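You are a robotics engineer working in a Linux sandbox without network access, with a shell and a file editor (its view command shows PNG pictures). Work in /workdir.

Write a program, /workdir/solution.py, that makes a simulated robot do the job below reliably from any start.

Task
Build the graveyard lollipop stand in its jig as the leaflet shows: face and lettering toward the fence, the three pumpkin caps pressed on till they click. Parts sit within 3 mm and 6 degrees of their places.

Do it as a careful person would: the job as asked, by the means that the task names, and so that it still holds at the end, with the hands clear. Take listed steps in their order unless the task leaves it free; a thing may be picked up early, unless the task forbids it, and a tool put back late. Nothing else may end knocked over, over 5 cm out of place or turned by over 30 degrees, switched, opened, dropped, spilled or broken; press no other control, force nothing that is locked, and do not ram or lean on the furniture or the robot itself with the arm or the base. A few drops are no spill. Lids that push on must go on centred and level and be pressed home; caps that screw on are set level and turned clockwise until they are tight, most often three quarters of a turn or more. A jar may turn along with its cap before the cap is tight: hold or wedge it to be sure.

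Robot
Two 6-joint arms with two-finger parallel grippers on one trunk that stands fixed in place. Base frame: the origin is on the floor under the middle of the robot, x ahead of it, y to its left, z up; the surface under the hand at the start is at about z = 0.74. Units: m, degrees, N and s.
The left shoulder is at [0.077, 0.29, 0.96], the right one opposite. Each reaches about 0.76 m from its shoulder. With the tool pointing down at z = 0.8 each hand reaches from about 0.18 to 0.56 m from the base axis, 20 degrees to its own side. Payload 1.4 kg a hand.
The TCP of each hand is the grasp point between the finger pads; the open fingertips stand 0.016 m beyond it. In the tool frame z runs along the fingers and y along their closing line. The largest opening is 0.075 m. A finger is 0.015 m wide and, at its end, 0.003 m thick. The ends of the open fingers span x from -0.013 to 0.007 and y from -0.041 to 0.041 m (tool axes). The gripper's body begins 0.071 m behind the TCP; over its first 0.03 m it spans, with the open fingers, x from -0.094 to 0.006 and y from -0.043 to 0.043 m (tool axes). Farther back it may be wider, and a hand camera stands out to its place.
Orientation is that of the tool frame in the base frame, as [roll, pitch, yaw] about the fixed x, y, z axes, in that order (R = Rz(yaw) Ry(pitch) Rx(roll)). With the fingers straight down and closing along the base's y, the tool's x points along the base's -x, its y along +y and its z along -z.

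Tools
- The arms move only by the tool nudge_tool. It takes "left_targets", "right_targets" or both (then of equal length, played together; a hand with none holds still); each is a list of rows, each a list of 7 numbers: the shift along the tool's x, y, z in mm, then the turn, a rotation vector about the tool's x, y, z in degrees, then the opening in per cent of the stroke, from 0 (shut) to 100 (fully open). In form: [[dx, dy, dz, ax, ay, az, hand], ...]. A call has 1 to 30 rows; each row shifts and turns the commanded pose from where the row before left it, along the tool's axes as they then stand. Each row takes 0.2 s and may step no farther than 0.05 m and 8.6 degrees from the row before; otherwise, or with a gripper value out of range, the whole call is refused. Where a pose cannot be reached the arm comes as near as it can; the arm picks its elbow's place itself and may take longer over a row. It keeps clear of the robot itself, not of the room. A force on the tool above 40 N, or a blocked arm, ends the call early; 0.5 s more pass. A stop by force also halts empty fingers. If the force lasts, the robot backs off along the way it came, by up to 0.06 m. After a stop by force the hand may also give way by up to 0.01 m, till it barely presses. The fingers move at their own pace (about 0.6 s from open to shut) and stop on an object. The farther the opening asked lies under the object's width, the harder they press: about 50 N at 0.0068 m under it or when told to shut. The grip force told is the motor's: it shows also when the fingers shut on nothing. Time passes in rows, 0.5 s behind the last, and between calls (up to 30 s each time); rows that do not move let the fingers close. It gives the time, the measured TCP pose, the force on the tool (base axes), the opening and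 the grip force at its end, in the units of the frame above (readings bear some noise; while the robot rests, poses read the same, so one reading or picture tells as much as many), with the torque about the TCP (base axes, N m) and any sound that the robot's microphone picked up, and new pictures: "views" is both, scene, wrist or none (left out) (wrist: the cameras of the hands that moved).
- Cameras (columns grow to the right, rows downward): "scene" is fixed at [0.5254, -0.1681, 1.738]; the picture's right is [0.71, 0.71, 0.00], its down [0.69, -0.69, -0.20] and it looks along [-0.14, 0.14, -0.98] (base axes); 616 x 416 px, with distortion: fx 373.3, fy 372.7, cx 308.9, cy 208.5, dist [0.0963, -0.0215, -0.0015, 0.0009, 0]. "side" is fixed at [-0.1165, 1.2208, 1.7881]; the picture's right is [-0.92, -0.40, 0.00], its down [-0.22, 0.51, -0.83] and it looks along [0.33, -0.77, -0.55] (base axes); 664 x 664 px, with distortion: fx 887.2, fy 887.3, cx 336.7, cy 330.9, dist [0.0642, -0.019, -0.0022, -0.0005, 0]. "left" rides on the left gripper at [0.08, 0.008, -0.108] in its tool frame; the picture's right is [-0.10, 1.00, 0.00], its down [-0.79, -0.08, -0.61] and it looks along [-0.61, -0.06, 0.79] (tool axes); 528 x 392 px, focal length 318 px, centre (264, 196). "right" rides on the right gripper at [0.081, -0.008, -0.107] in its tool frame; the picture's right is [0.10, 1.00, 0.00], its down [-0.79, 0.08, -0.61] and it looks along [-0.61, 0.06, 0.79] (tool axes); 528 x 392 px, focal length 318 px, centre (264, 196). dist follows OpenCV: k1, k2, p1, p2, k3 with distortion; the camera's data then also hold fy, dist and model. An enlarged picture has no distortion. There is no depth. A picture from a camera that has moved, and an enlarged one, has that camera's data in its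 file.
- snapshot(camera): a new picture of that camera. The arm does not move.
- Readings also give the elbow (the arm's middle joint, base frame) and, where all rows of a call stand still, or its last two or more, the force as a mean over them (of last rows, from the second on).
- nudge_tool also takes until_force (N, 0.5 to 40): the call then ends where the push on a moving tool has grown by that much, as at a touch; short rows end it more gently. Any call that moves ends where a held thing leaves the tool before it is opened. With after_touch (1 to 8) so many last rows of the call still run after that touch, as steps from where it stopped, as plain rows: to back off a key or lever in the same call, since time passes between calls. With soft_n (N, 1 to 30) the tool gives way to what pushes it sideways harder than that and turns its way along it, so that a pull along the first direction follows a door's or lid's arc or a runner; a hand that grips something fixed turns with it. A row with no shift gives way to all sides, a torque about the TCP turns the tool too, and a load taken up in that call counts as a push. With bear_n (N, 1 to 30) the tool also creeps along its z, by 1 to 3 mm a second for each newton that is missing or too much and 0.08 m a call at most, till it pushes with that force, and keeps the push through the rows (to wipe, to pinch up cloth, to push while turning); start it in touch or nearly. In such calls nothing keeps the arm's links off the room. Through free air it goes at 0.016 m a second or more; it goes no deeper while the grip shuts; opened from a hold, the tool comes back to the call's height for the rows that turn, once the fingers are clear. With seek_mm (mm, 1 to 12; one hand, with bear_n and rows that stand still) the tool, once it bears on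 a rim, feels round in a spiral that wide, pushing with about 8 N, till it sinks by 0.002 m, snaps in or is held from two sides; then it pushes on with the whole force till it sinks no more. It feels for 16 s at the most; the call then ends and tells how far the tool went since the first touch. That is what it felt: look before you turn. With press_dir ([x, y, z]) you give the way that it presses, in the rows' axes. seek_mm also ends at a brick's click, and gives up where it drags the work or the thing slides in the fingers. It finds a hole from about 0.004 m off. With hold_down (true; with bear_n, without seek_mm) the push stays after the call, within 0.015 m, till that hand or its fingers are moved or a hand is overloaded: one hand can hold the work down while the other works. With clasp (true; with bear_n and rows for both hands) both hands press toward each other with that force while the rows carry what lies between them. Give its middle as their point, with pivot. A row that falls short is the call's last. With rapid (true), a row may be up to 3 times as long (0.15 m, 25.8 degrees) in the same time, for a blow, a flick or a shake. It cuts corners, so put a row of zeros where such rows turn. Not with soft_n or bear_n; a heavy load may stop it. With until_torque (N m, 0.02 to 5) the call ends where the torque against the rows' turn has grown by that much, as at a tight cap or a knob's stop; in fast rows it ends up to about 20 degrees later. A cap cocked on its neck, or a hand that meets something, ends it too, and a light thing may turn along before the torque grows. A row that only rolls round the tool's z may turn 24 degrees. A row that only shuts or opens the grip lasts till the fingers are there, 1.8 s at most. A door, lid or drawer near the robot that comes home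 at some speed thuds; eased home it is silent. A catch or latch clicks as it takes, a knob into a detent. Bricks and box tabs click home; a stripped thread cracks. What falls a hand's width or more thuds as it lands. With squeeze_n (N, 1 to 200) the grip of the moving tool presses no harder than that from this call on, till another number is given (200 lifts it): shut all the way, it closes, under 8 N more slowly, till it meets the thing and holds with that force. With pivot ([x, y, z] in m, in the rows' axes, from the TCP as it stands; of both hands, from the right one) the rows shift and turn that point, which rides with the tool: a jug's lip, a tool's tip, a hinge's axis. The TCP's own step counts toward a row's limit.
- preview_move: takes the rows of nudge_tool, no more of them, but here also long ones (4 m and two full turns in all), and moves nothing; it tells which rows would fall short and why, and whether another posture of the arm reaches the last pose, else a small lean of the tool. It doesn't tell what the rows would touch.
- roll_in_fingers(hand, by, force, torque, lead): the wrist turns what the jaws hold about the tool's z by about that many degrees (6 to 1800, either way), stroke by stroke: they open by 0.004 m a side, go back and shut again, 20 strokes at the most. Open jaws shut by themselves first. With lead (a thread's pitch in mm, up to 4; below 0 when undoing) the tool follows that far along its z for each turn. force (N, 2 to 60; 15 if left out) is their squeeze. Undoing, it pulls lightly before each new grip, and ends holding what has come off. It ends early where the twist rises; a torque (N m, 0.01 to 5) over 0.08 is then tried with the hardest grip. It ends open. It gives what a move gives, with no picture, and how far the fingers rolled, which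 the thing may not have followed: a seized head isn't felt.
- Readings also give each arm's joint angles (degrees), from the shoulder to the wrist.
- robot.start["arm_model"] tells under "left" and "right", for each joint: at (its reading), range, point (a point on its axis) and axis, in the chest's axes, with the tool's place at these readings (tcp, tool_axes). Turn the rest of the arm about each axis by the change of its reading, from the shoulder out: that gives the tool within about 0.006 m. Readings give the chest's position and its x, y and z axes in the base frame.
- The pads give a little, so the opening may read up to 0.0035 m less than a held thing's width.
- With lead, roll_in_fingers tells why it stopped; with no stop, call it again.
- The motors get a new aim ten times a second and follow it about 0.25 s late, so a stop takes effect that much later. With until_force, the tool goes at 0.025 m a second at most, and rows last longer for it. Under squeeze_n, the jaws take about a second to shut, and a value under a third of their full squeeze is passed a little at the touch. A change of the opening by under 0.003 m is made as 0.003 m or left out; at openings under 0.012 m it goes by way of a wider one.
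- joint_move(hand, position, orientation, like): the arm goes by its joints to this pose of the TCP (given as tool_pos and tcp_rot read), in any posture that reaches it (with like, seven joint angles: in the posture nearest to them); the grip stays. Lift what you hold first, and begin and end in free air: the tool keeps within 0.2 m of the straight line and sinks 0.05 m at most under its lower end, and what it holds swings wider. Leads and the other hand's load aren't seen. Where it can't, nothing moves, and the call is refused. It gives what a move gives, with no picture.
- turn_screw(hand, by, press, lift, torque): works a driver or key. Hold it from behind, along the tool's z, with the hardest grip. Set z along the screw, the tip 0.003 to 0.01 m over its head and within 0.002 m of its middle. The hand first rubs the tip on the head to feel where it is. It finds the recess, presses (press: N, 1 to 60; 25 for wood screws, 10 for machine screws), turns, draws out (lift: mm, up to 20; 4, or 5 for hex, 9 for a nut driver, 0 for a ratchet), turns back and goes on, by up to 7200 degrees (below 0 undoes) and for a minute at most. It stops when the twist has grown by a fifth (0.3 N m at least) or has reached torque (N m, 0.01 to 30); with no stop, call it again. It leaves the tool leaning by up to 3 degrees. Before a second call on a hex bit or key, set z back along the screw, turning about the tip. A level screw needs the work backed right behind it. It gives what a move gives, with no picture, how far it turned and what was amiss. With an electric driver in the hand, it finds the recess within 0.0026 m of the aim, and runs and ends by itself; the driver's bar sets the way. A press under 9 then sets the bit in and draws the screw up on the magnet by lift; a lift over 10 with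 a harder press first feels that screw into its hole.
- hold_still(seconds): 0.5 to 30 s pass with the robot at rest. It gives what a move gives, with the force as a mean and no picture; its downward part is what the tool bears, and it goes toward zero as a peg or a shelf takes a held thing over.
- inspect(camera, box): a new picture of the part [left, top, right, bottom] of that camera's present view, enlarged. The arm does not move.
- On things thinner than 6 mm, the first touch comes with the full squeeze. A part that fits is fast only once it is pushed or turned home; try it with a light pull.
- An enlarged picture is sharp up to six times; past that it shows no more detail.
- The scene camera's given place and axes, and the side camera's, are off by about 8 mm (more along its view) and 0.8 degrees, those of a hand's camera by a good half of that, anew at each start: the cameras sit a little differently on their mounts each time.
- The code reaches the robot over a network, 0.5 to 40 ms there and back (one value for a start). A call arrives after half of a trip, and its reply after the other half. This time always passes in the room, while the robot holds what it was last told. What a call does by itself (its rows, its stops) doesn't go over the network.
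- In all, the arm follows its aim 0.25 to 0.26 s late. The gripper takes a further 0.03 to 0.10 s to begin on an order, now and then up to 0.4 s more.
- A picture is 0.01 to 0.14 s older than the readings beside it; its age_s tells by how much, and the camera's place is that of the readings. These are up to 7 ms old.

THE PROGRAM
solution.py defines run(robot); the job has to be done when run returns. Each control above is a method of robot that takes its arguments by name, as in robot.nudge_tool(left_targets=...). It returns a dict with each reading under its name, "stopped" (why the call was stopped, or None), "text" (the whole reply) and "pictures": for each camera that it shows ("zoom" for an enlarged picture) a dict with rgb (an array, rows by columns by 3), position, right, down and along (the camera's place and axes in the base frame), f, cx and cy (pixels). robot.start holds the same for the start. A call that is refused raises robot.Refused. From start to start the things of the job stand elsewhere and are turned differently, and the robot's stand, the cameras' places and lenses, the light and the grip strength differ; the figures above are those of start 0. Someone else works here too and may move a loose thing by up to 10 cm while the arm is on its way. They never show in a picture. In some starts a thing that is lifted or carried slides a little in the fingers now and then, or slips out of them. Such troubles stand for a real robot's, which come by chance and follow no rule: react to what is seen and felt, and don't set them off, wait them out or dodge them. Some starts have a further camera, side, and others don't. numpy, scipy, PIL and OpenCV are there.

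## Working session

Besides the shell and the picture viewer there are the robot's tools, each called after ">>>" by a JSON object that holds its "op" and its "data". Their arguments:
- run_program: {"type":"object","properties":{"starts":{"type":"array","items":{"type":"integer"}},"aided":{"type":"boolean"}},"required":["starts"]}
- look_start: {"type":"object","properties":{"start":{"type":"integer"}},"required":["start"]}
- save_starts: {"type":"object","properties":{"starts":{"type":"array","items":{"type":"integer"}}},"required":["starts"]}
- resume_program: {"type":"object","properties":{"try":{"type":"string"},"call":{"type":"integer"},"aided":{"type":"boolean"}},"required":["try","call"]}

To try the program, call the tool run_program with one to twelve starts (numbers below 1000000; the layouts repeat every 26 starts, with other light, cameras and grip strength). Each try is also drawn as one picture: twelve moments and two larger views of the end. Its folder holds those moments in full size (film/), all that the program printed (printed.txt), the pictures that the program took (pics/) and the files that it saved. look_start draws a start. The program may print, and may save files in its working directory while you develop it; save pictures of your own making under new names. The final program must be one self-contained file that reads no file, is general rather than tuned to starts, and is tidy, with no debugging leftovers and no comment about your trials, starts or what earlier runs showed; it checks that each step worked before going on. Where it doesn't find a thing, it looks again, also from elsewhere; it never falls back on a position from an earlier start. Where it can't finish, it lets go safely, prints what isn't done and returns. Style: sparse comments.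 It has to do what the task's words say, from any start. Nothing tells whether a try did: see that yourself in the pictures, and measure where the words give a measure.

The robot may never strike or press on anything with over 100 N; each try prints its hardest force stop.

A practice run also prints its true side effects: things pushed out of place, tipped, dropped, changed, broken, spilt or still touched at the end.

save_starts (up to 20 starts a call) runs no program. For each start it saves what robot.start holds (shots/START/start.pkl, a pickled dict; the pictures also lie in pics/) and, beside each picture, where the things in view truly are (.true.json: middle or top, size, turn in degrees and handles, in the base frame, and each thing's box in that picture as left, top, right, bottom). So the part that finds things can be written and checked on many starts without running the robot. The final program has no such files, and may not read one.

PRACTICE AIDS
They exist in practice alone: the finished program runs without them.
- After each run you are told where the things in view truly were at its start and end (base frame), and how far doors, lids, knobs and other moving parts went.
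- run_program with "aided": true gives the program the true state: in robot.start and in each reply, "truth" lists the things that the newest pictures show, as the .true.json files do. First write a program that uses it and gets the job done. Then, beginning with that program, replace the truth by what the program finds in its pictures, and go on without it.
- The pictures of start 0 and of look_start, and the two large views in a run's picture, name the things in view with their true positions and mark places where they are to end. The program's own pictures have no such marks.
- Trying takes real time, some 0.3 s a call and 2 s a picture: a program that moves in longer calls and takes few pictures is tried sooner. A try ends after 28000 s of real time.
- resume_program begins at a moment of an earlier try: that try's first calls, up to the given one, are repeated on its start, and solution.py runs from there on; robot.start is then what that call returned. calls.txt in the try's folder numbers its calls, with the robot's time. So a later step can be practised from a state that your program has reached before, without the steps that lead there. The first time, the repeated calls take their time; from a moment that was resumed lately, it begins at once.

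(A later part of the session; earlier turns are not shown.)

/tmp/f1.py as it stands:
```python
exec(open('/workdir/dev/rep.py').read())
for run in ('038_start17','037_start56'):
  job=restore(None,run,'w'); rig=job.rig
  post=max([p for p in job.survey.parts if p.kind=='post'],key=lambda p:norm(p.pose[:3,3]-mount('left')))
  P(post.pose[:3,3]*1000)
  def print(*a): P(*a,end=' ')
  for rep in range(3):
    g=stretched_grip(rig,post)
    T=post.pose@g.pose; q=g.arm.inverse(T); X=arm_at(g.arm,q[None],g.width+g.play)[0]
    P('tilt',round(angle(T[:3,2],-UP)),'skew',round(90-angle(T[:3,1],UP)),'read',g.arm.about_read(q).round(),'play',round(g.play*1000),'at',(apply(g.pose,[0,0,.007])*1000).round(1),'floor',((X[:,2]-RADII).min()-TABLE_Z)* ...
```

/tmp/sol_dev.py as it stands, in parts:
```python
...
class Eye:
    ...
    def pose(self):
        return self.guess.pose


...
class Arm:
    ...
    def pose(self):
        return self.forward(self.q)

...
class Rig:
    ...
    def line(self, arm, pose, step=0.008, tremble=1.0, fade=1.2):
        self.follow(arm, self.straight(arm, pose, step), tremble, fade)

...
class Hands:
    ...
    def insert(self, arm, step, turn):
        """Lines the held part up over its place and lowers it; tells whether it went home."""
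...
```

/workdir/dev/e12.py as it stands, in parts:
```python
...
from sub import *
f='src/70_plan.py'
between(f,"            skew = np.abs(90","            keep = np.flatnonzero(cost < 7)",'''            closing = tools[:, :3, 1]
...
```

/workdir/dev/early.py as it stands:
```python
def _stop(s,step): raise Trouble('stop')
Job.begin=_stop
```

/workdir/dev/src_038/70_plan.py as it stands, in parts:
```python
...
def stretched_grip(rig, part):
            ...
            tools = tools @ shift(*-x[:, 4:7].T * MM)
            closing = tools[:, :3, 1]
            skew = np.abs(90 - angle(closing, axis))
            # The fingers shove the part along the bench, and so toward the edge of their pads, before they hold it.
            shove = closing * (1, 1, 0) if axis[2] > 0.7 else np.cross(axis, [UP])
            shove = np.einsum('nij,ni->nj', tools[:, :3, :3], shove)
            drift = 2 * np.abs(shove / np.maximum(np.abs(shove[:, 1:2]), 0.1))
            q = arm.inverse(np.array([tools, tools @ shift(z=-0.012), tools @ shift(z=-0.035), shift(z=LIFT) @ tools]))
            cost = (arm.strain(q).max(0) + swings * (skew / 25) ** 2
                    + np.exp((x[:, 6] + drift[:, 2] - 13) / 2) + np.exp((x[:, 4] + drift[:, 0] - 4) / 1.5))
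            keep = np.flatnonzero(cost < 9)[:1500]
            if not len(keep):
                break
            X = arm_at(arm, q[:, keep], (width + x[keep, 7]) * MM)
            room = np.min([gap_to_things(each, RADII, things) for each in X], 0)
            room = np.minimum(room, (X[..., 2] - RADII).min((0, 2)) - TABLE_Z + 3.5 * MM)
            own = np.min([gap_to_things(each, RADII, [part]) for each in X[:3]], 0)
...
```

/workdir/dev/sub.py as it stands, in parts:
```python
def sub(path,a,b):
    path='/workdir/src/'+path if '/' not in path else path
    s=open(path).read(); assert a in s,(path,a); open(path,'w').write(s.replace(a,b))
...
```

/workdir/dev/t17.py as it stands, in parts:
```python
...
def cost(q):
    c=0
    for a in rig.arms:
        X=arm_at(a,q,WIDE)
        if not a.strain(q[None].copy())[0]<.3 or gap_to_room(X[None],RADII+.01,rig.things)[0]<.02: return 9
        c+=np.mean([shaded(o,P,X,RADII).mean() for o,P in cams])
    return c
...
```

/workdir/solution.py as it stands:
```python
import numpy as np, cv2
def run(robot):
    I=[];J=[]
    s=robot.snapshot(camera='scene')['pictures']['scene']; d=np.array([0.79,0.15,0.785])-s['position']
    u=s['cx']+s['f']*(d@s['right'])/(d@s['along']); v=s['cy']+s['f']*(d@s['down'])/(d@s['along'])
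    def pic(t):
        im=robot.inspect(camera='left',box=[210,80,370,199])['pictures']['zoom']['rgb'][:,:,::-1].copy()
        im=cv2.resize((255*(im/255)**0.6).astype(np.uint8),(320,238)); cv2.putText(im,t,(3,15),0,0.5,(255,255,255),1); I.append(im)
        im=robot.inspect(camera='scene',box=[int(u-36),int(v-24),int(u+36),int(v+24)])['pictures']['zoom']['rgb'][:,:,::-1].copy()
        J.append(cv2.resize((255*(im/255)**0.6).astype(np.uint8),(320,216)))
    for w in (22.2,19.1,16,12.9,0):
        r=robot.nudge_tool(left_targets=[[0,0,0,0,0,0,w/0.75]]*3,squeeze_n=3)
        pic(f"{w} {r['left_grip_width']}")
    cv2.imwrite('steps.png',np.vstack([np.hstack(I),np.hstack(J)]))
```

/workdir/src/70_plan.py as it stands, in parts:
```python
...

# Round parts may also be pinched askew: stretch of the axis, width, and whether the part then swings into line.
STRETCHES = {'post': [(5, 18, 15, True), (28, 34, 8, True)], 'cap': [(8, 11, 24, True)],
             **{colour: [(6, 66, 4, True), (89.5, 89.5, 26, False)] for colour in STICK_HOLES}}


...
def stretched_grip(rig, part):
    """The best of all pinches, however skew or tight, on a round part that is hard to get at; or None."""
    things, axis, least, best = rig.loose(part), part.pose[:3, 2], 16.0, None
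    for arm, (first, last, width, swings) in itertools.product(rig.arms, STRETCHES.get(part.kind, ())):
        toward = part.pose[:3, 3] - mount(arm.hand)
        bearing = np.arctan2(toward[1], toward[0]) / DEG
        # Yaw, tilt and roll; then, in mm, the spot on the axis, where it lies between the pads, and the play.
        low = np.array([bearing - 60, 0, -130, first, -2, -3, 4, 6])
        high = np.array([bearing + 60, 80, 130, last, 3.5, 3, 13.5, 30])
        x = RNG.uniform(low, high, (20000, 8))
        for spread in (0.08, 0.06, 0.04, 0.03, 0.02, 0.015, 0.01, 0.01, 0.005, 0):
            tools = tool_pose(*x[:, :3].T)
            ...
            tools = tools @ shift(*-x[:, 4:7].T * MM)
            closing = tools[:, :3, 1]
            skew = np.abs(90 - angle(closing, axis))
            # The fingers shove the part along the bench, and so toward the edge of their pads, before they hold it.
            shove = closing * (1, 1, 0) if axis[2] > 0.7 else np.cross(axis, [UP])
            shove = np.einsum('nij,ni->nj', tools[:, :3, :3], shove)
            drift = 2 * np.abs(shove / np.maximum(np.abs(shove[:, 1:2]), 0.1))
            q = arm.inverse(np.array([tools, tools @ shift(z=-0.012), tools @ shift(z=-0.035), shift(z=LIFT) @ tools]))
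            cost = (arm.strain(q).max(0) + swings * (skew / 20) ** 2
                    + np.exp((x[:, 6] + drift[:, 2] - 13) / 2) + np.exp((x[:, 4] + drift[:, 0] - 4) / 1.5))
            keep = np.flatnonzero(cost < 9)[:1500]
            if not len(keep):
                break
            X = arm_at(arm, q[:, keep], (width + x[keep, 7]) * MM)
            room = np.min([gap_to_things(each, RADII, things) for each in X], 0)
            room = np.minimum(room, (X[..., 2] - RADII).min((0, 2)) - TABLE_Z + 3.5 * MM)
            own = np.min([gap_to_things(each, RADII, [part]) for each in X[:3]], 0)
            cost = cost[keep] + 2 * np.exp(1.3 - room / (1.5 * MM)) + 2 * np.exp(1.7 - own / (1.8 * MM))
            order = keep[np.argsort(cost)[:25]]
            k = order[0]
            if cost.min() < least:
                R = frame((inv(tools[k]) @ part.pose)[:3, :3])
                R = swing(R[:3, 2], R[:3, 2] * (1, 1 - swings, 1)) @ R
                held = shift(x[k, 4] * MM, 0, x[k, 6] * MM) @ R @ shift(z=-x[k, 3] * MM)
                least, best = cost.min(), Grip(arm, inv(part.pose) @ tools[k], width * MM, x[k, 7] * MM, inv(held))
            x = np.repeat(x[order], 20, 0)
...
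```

>>> {"op": "resume_program", "data": {"try": "042_start121", "call": 170}}

```text
start 121: the program ran to its end; ended at 306 s after 16 calls; force stops 0; side effects: none; picture: runs/043_start121/film.png
truly, at the start (base frame, m): pegged tree half middle [0.533, -0.344, 0.816], turned -77.0 degrees; forked tree half middle [0.599, -0.328, 0.817], turned -77.0 degrees; round gravestone middle [0.406, -0.414, 0.782], turned -77.0 degrees; cross gravestone middle [0.474, -0.398, 0.788], turned -77.0 degrees; pointed gravestone middle [0.388, -0.337, 0.786], turned -77.0 degrees; plywood ghost middle [0.456, -0.321, 0.796], turned -77.0 degrees; fence post middle [0.493, 0.072, 0.768], turned 39.0 degrees; fence post middle [0.79, 0.15, 0.768], turned 127.0 degrees; fence post middle [0.42, 0.243, 0.768], turned 129.0 degrees; fence rail middle [0.483, -0.078, 0.756], turned -86.0 degrees; yellow ball lollipop middle [0.353, 0.138, 0.748], turned 105.0 degrees; purple ball lollipop middle [0.38, -0.111, 0.748], turned -170.0 degrees; red ball lollipop middle [0.385, 0.039, 0.748], turned 160.0 degrees; pumpkin cap middle [0.501, 0.236, 0.771], turned -90.0 degrees; pumpkin cap middle [0.566, 0.237, 0.771], turned -90.0 degrees; pumpkin cap middle [0.631, 0.237, 0.771], turned -90.0 degrees
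truly, at the end (base frame, m): pegged tree half middle [0.533, -0.344, 0.816], turned -77.0 degrees; forked tree half middle [0.599, -0.328, 0.817], turned -77.0 degrees; round gravestone middle [0.406, -0.414, 0.782], turned -77.0 degrees; cross gravestone middle [0.474, -0.398, 0.788], turned -77.0 degrees; pointed gravestone middle [0.388, -0.337, 0.786], turned -77.0 degrees; plywood ghost middle [0.456, -0.321, 0.796], turned -77.0 degrees; fence post middle [0.493, 0.072, 0.768], turned 39.0 degrees; fence post middle [0.801, 0.154, 0.748], turned 152.0 degrees; fence post middle [0.42, 0.243, 0.768], turned 129.0 degrees; fence rail middle [0.483, -0.078, 0.756], turned -86.0 degrees; yellow ball lollipop middle [0.353, 0.138, 0.748], turned 105.0 degrees; purple ball lollipop middle [0.38, -0.111, 0.748], turned -170.0 degrees; red ball lollipop middle [0.385, 0.039, 0.748], turned 160.0 degrees; pumpkin cap middle [0.501, 0.236, 0.771], turned -90.0 degrees; pumpkin cap middle [0.566, 0.237, 0.771], turned -90.0 degrees; pumpkin cap middle [0.631, 0.237, 0.771], turned -90.0 degrees
```

View /workdir/runs/043_start121/steps.png

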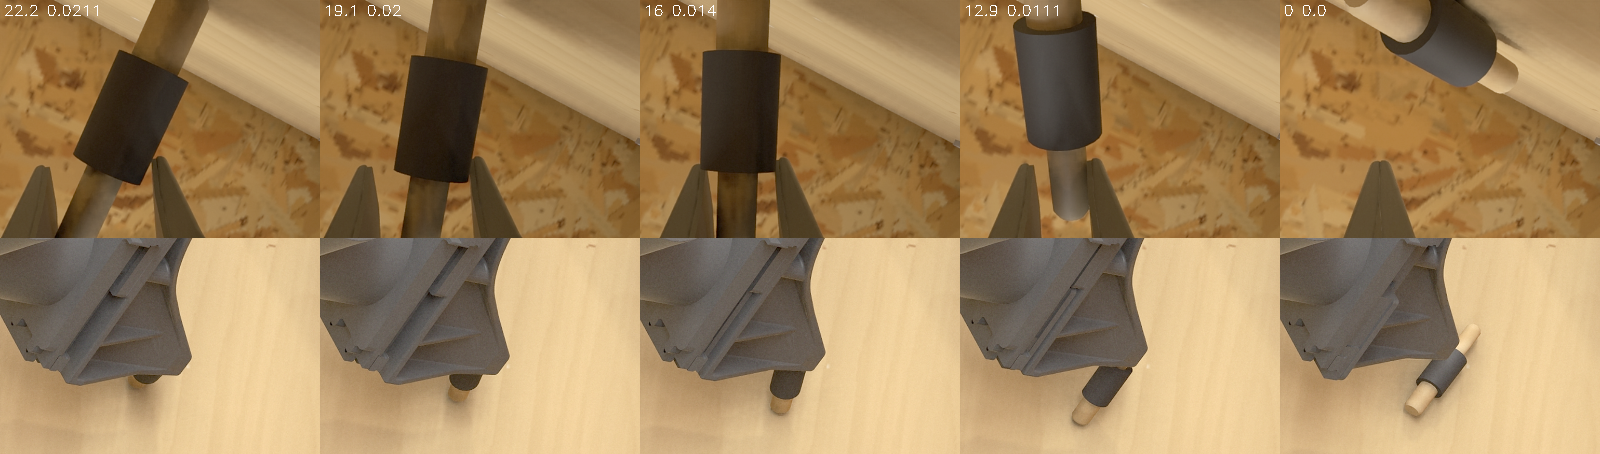

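```bash
cd /workdir && python3 - <<'E'
import sys; sys.path.insert(0,'dev')
from sub import sub
f='src/70_plan.py'
sub(f,'''# Round parts may also be pinched askew: stretch of the axis, width, and whether the part then swings into line.
STRETCHES = {'post': [(5, 18, 15, True), (28, 34, 8, True)], 'cap': [(8, 11, 24, True)],
             **{colour: [(6, 66, 4, True), (89.5, 89.5, 26, False)] for colour in STICK_HOLES}}
''','''# Round parts may also be pinched askew: stretch of the axis, width, cost, and whether the part then swings into line.
STRETCHES = {'post': [(5, 21, 15, 0, True), (33, 35, 8, 4, True)], 'cap': [(8, 11, 24, 0, True)],
             **{colour: [(6, 66, 4, 0, True), (89.5, 89.5, 26, 0, False)] for colour in STICK_HOLES}}
''')
sub(f,"for arm, (first, last, width, swings) in","for arm, (first, last, width, risk, swings) in")
sub(f,"cost = cost[keep] + 2 * np.exp(1.3","cost = risk + cost[keep] + 2 * np.exp(1.3")
sub(f,"part.pose[:3, 2], 16.0, None","part.pose[:3, 2], 18.0, None")
sub(f,"swings * (skew / 20) ** 2","swings * (skew / 25) ** 2")
E
./build.sh dev/trace.py dev/early.py dev/harness.py; sed -i "s/('038_start17','037_start56')/('038_start17','042_start69','042_start121','037_start56')/; s/range(3)/range(2)/" /tmp/f1.py; python3 /tmp/f1.py
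```

```text
3036 solution.py
[791.586 150.324 754.098]
      stretched 4.2 tilt 66 skew -36 read [ 14.  92.  21.   2. 110.  49.] play 30 at [-1.7 -0.1 21.1] floor 2.1
      stretched 3.7 tilt 67 skew -35 read [ 14.  90.  25.  -0. 111.  48.] play 30 at [-4.1  0.6 22.1] floor 2.0
[790.694 151.059 754.057]
      stretched 3.8 tilt 67 skew -34 read [ 15.  90.  25.   0. 112.  47.] play 30 at [-1.9  1.4 23.7] floor 2.1
      stretched 3.9 tilt 66 skew -36 read [ 14.  90.  25.   1. 110.  48.] play 30 at [-4.1 -1.1 19.7] floor 2.2
[790.363 149.147 754.111]
      stretched 3.9 tilt 67 skew -34 read [ 15.  90.  25.   1. 112.  46.] play 30 at [-2.9  0.2 23.6] floor 2.3
      stretched 3.5 tilt 67 skew -36 read [ 14.  89.  27.  -1. 111.  47.] play 30 at [-3.  -0.3 22.1] floor 1.8
[736.105  13.298 754.077]
      stretched 2.6 tilt 68 skew 29 read [ 19.  90.  25.   1.  63. -43.] play 30 at [-0.9  1.2 22.1] floor 3.5
      stretched 2.7 tilt 65 skew 29 read [ 20.  88.  27.   2.  70. -41.] play 30 at [-0.2  1.8 24.2] floor 11.6
```

```bash
cd /workdir && ls && cat build.sh final.sh && wc -l src/* && ls runs | tail -20
```

```text
__pycache__
build.sh
dev
final.sh
pics
runs
shots
solution.py
src
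start0
#!/bin/bash
# build.sh [dev files...]: concatenates the sources (and dev files) into solution.py
cd /workdir; cat src/[0-9]*.py "$@" > solution.py; python3 -m py_compile solution.py && wc -l solution.py
#!/bin/bash
# final.sh: the program without its development lines
cd /workdir; cat src/[0-9]*.py | grep -v "# dev$" > solution.py; python3 -m py_compile solution.py && wc -l solution.py
   256 src/10_geom.py
   160 src/20_shapes.py
   313 src/30_vision.py
   113 src/40_room.py
   470 src/50_rig.py
    69 src/55_calibrate.py
    47 src/60_bench.py
    87 src/62_fallen.py
   251 src/65_survey.py
   365 src/70_plan.py
   431 src/80_job.py
   361 src/90_run.py
  2923 total
037_start54
037_start56
037_start62
038_start16
038_start17
038_start18
038_start19
038_start20
038_start21
039_start17
040_start17
041_start43
041_start69
041_start82
041_start95
042_start121
042_start147
042_start44
042_start69
043_start121
```

>>> {"op": "run_program", "data": {"starts": [173,108,199,134]}}

```text
start 173: the program ran to its end; ended at 509 s after 315 calls; force stops 0; side effects: none; picture: runs/044_start173/film.png
truly, at the start (base frame, m): pegged tree half middle [0.533, -0.344, 0.816], turned -77.0 degrees; forked tree half middle [0.599, -0.328, 0.817], turned -77.0 degrees; round gravestone middle [0.406, -0.414, 0.782], turned -77.0 degrees; cross gravestone middle [0.474, -0.398, 0.788], turned -77.0 degrees; pointed gravestone middle [0.388, -0.337, 0.786], turned -77.0 degrees; plywood ghost middle [0.456, -0.321, 0.796], turned -77.0 degrees; fence post middle [0.493, 0.072, 0.768], turned 39.0 degrees; fence post middle [0.79, 0.15, 0.768], turned 127.0 degrees; fence post middle [0.42, 0.243, 0.768], turned 129.0 degrees; fence rail middle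 [0.483, -0.078, 0.756], turned -86.0 degrees; yellow ball lollipop middle [0.353, 0.138, 0.748], turned 105.0 degrees; purple ball lollipop middle [0.38, -0.111, 0.748], turned -170.0 degrees; red ball lollipop middle [0.385, 0.039, 0.748], turned 160.0 degrees; pumpkin cap middle [0.501, 0.236, 0.771], turned -90.0 degrees; pumpkin cap middle [0.566, 0.237, 0.771], turned -90.0 degrees; pumpkin cap middle [0.631, 0.237, 0.771], turned -90.0 degrees
truly, at the end (base frame, m): pegged tree half middle [0.533, -0.344, 0.816], turned -77.0 degrees; forked tree half middle [0.599, -0.328, 0.817], turned -77.0 degrees; round gravestone middle [0.406, -0.414, 0.782], turned -77.0 degrees; cross gravestone middle [0.474, -0.398, 0.788], turned -77.0 degrees; pointed gravestone middle [0.388, -0.337, 0.786], turned -77.0 degrees; plywood ghost middle [0.456, -0.321, 0.796], turned -77.0 degrees; fence post middle [0.493, 0.072, 0.768], turned 39.0 degrees; fence post middle [0.313, 0.238, 0.768], turned 96.0 degrees; fence post middle [0.42, 0.243, 0.768], turned 129.0 degrees; fence rail middle [0.483, -0.078, 0.756], turned -86.0 degrees; yellow ball lollipop middle [0.353, 0.138, 0.748], turned 105.0 degrees; purple ball lollipop middle [0.38, -0.111, 0.748], turned -170.0 degrees; red ball lollipop middle [0.385, 0.039, 0.748], turned 160.0 degrees; pumpkin cap middle [0.501, 0.236, 0.771], turned -90.0 degrees; pumpkin cap middle [0.566, 0.237, 0.771], turned -90.0 degrees; pumpkin cap middle [0.631, 0.237, 0.771], turned -90.0 degrees
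no proper hold of the post
stop
Not done: pegged, forked, yellow, purple, red, ghost, round, pointed, cross, post, post, post, rail, cap, cap, cap
calls 315 real 486 in calls 315

start 108: the program ran to its end; ended at 920 s after 577 calls; force stops 0; side effects: none; picture: runs/044_start108/film.png
truly, at the start (base frame, m): pegged tree half middle [0.616, -0.364, 0.816], turned -93.0 degrees; forked tree half middle [0.684, -0.367, 0.817], turned -93.0 degrees; round gravestone middle [0.475, -0.397, 0.782], turned -93.0 degrees; cross gravestone middle [0.545, -0.4, 0.788], turned -93.0 degrees; pointed gravestone middle [0.478, -0.317, 0.786], turned -93.0 degrees; plywood ghost middle [0.548, -0.321, 0.796], turned -93.0 degrees; fence post middle [0.42, -0.113, 0.768], turned 100.0 degrees; fence post middle [0.369, -0.055, 0.768], turned -16.0 degrees; fence post middle [0.736, 0.014, 0.768], turned -140.0 degrees; fence rail middle [0.48, -0.094, 0.756], turned -88.0 degrees; yellow ball lollipop middle [0.332, 0.049, 0.748], turned 67.0 degrees; purple ball lollipop middle [0.761, 0.187, 0.748], turned 40.0 degrees; red ball lollipop middle [0.429, 0.037, 0.748], turned -146.0 degrees; pumpkin cap middle [0.479, 0.224, 0.771], turned -90.0 degrees; pumpkin cap middle [0.544, 0.224, 0.771], turned -90.0 degrees; pumpkin cap middle [0.609, 0.224, 0.771], turned -90.0 degrees
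truly, at the end (base frame, m): pegged tree half middle [0.616, -0.364, 0.816], turned -93.0 degrees; forked tree half middle [0.684, -0.367, 0.817], turned -93.0 degrees; round gravestone middle [0.475, -0.397, 0.782], turned -93.0 degrees; cross gravestone middle [0.545, -0.4, 0.788], turned -93.0 degrees; pointed gravestone middle [0.478, -0.317, 0.786], turned -93.0 degrees; plywood ghost middle [0.548, -0.321, 0.796], turned -93.0 degrees; fence post middle [0.42, -0.113, 0.768], turned 100.0 degrees; fence post middle [0.369, -0.055, 0.768], turned -16.0 degrees; fence post middle [0.761, -0.019, 0.748], turned 174.0 degrees; fence rail middle [0.48, -0.094, 0.756], turned -88.0 degrees; yellow ball lollipop middle [0.332, 0.049, 0.748], turned 67.0 degrees; purple ball lollipop middle [0.312, -0.199, 0.748], turned 18.0 degrees; red ball lollipop middle [0.429, 0.037, 0.748], turned -146.0 degrees; pumpkin cap middle [0.479, 0.224, 0.771], turned -90.0 degrees; pumpkin cap middle [0.544, 0.224, 0.771], turned -90.0 degrees; pumpkin cap middle [0.609, 0.224, 0.771], turned -90.0 degrees
no proper hold of the post
no way to take the post
no way to take the post
no way to take the post
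no way to take the post
no way to take the post
no way to take the post
no way to take the post
Not done: pegged, forked, yellow, purple, red, ghost, round, pointed, cross, post, post, post, rail, cap, cap, cap
calls 577 real 863 in calls 560

start 199: the program ran to its end; ended at 490 s after 293 calls; force stops 0; side effects: none; picture: runs/044_start199/film.png
truly, at the start (base frame, m): pegged tree half middle [0.533, -0.344, 0.816], turned -77.0 degrees; forked tree half middle [0.599, -0.328, 0.817], turned -77.0 degrees; round gravestone middle [0.406, -0.414, 0.782], turned -77.0 degrees; cross gravestone middle [0.474, -0.398, 0.788], turned -77.0 degrees; pointed gravestone middle [0.388, -0.337, 0.786], turned -77.0 degrees; plywood ghost middle [0.456, -0.321, 0.796], turned -77.0 degrees; fence post middle [0.493, 0.072, 0.768], turned 39.0 degrees; fence post middle [0.79, 0.15, 0.768], turned 127.0 degrees; fence post middle [0.42, 0.243, 0.768], turned 129.0 degrees; fence rail middle [0.483, -0.078, 0.756], turned -86.0 degrees; yellow ball lollipop middle [0.353, 0.138, 0.748], turned 105.0 degrees; purple ball lollipop middle [0.38, -0.111, 0.748], turned -170.0 degrees; red ball lollipop middle [0.385, 0.039, 0.748], turned 160.0 degrees; pumpkin cap middle [0.501, 0.236, 0.771], turned -90.0 degrees; pumpkin cap middle [0.566, 0.237, 0.771], turned -90.0 degrees; pumpkin cap middle [0.631, 0.237, 0.771], turned -90.0 degrees
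truly, at the end (base frame, m): pegged tree half middle [0.533, -0.344, 0.816], turned -77.0 degrees; forked tree half middle [0.599, -0.328, 0.817], turned -77.0 degrees; round gravestone middle [0.406, -0.414, 0.782], turned -77.0 degrees; cross gravestone middle [0.474, -0.398, 0.788], turned -77.0 degrees; pointed gravestone middle [0.388, -0.337, 0.786], turned -77.0 degrees; plywood ghost middle [0.456, -0.321, 0.796], turned -77.0 degrees; fence post middle [0.493, 0.072, 0.768], turned 39.0 degrees; fence post middle [0.311, 0.236, 0.768], turned -167.0 degrees; fence post middle [0.42, 0.243, 0.768], turned 129.0 degrees; fence rail middle [0.483, -0.078, 0.756], turned -86.0 degrees; yellow ball lollipop middle [0.353, 0.138, 0.748], turned 105.0 degrees; purple ball lollipop middle [0.38, -0.111, 0.748], turned -170.0 degrees; red ball lollipop middle [0.385, 0.039, 0.748], turned 160.0 degrees; pumpkin cap middle [0.501, 0.236, 0.771], turned -90.0 degrees; pumpkin cap middle [0.566, 0.237, 0.771], turned -90.0 degrees; pumpkin cap middle [0.631, 0.237, 0.771], turned -90.0 degrees
no proper hold of the post
stop
Not done: pegged, forked, yellow, purple, red, ghost, round, pointed, cross, post, post, post, rail, cap, cap, cap
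calls 293 real 473 in calls 300

start 134: the program ran to its end; ended at 585 s after 366 calls; force stops 0; side effects: none; picture: runs/044_start134/film.png
truly, at the start (base frame, m): pegged tree half middle [0.616, -0.363, 0.816], turned -93.0 degrees; forked tree half middle [0.684, -0.366, 0.817], turned -93.0 degrees; round gravestone middle [0.475, -0.397, 0.782], turned -93.0 degrees; cross gravestone middle [0.545, -0.4, 0.788], turned -93.0 degrees; pointed gravestone middle [0.478, -0.317, 0.786], turned -93.0 degrees; plywood ghost middle [0.548, -0.32, 0.796], turned -93.0 degrees; fence post middle [0.42, -0.113, 0.768], turned 101.0 degrees; fence post middle [0.369, -0.055, 0.768], turned -16.0 degrees; fence post middle [0.736, 0.014, 0.768], turned -140.0 degrees; fence rail middle [0.48, -0.094, 0.756], turned -88.0 degrees; yellow ball lollipop middle [0.332, 0.049, 0.748], turned 67.0 degrees; purple ball lollipop middle [0.761, 0.187, 0.748], turned 40.0 degrees; red ball lollipop middle [0.429, 0.037, 0.748], turned -146.0 degrees; pumpkin cap middle [0.479, 0.224, 0.771], turned -90.0 degrees; pumpkin cap middle [0.544, 0.224, 0.771], turned -90.0 degrees; pumpkin cap middle [0.609, 0.224, 0.771], turned -90.0 degrees
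truly, at the end (base frame, m): pegged tree half middle [0.616, -0.363, 0.816], turned -93.0 degrees; forked tree half middle [0.684, -0.366, 0.817], turned -93.0 degrees; round gravestone middle [0.475, -0.397, 0.782], turned -93.0 degrees; cross gravestone middle [0.545, -0.4, 0.788], turned -93.0 degrees; pointed gravestone middle [0.478, -0.317, 0.786], turned -93.0 degrees; plywood ghost middle [0.548, -0.32, 0.796], turned -93.0 degrees; fence post middle [0.42, -0.113, 0.768], turned 101.0 degrees; fence post middle [0.369, -0.055, 0.768], turned -16.0 degrees; fence post middle [0.327, 0.223, 0.748], turned -10.0 degrees; fence rail middle [0.48, -0.094, 0.756], turned -88.0 degrees; yellow ball lollipop middle [0.332, 0.049, 0.748], turned 67.0 degrees; purple ball lollipop middle [0.311, -0.199, 0.748], turned 22.0 degrees; red ball lollipop middle [0.429, 0.037, 0.748], turned -146.0 degrees; pumpkin cap middle [0.479, 0.224, 0.771], turned -90.0 degrees; pumpkin cap middle [0.544, 0.224, 0.771], turned -90.0 degrees; pumpkin cap middle [0.609, 0.224, 0.771], turned -90.0 degrees
stop
Not done: pegged, forked, yellow, purple, red, ghost, round, pointed, cross, post, post, post, rail, cap, cap, cap
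calls 366 real 562 in calls 377
```

```bash
cd /workdir && for s in 173 108 199 134; do echo == $s; grep -n -A14 -m1 "\] pick .* post" runs/044_start$s/trace.txt | cut -c1-220; done
```

```text
== 173
22:  [161] pick left post w15 play 30 tilt 66 at [-3.  0. 21.]
23-      fit 33 post sup 0.90 n 525 z [-0.   0.2  0.4 -0.1  0.   0. ] sd 1.35
24-      fit 34 post sup 0.90 n 1251 z [ 0.   0.   0.   0.1 -0.1  0. ] sd 0.88
25-      fit 35 post sup 0.86 n 529 z [ 0.1 -0.3 -0.1 -0.1  0.1  0. ] sd 1.22
26-    shut [-0.6  0.   0.2] [-1.8 -1.7  0.1  0.2 -0.2 -0.2] F [-0.4 -0.4 -0.2] w 0.0 
27-  [188] let_go left w 0.0 F [-0.4 -0.4 -0.2]
28-no proper hold of the post
29-  [193] recover 
30-    find post (np.float64(0.52), array([153., 210., -20.]), 90)
31-  [207] survey lost: []
32-  [207] examine post [153. 210. -20.] tilt 90
33-      fit 37 post sup 0.84 n 688 z [ 0.2  0.1 -0.2  0.1 -0.  -0. ] sd 1.47
34-      fit 38 post sup 0.83 n 690 z [ 0.2 -0.3 -0.2  0.1  0.  -0.1] sd 1.47
35-      fit 39 post sup 0.64 n 691 z [ 0.5 -0.3 -0.1  0.  -0.2 -0.9] sd 1.47
36-      fit 40 post sup 0.30 n 680 z [ 0.1 -0.5 -0.4 -0.   0.  -0.2] sd 1.79
== 108
45:  [270] pick left post w15 play 30 tilt 65 at [ 0.  1. 23.]
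46-      fit 46 post sup 0.91 n 505 z [ 0.  -0.6  0.5  0.4  0.2 -0. ] sd 1.24
47-      fit 47 post sup 0.91 n 1175 z [-0.1  0.2  0.  -0.5 -0.3  0.1] sd 0.89
48-      fit 48 post sup 0.90 n 527 z [-0.7 -0.6  0.5  0.1 -0.   0. ] sd 1.11
49-      fit 49 post sup 0.89 n 530 z [0.7 0.3 0.4 0.1 0.  0.1] sd 1.11
50-      fit 50 post sup 0.90 n 534 z [-0.9 -0.8  0.3  0.2  0.1  0.1] sd 1.02
51-    shut [ 3.2 -0.  -0.8] [ 1.9 -2.1 -0.1  0.1  0.2 -0.1] F [ 1.  -0.6 -0.7] w 0.0 
52-  [321] let_go left w 0.0 F [ 1.  -0.6 -0.7]
53-no proper hold of the post
54-  [329] recover 
55-    find post (np.float64(0.56), array([159.,  67., -20.]), 90)
56-  [342] survey lost: []
57-  [342] examine post [159.  67. -20.] tilt 90
58-      fit 52 post sup 0.78 n 626 z [ 0.3  0.7  0.3 -0.2 -0.  -0.1] sd 1.75
59-      fit 53 post sup 0.80 n 632 z [-0.1 -0.5  0.3 -0.2 -0.  -0.1] sd 1.75
== 199
22:  [156] pick left post w15 play 28 tilt 67 at [-3.  0. 23.]
23-      fit 33 post sup 0.90 n 495 z [ 0.1  0.6  0.4 -0.1 -0.  -0.1] sd 1.68
24-      fit 34 post sup 0.89 n 1259 z [-0.1 -0.1  0.   0.  -0.1  0.4] sd 0.90
25-      fit 35 post sup 0.88 n 532 z [ 0.2 -0.8 -0.2 -0.1  0.  -0. ] sd 1.19
26-      fit 36 post sup 0.89 n 533 z [ 0.1 -0.1  0.1 -0.   0.1 -0. ] sd 1.20
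27-    shut [ 0.4  0.  -0.2] [-3.  -3.  -0.8  0.4 -0.6 -0.4] F [ 0.5 -0.5  0.1] w 0.0 
28-  [192] let_go left w 0.0 F [ 0.5 -0.5  0.1]
29-no proper hold of the post
30-  [197] recover 
31-    find post (np.float64(0.56), array([168., 218., -20.]), 90)
32-  [210] survey lost: []
33-  [210] examine post [168. 218. -20.] tilt 90
34-      fit 38 post sup 0.81 n 705 z [ 0.1  0.1 -0.2  0.  -0.  -0.8] sd 1.47
35-      fit 39 post sup 0.65 n 699 z [-0.1  0.1 -0.  -0.  -0.2 -0.2] sd 1.48
36-      fit 40 post sup 0.82 n 707 z [ 0.1 -0.3 -0.2  0.1 -0.  -1.1] sd 1.47
== 134
44:  [271] pick left post w15 play 28 tilt 69 at [ 1. -0. 24.]
45-      fit 46 post sup 0.92 n 505 z [-0.1 -0.2  0.6  0.2  0.   0.1] sd 1.44
46-      fit 47 post sup 0.92 n 1198 z [-0.   0.1  0.  -0.2 -0.1  0.1] sd 0.96
47-      fit 48 post sup 0.94 n 546 z [ 0.4  0.  -0.2  0.1  0.  -0. ] sd 0.97
48-      fit 49 post sup 0.90 n 537 z [-0.5 -0.8  1.1  0.1 -0.1  0. ] sd 1.07
49-      fit 50 post sup 0.91 n 542 z [-0.1 -0.4 -0.2  0.   0.  -0. ] sd 1.08
50-    shut [-4.8  0.  -0.1] [-4.9  2.8  0.7  0.  -0.2  0.2] F [-0.2  0.5  1.1] w 13.0 
51-  [324] present left
52-      fit 51 post sup 0.68 n 797 z [-0.3  0.1  0.8  0.9  0.4 -2.1] sd 1.20
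53-      fit 52 post sup 0.86 n 708 z [-0.3  0.2  0.8  0.6  1.2 -1.4] sd 1.55
54-  [336] set_down left
55-    down 0 [ 1.5 -2.4 -0.3 -0.3  0.1  0. ] F [1.4 0.1 0.2] w 13.0 
56-  [348] let_go left w 13.0 F [1.4 0.1 0.2]
57-  [366] survey lost: []
58-stop
```

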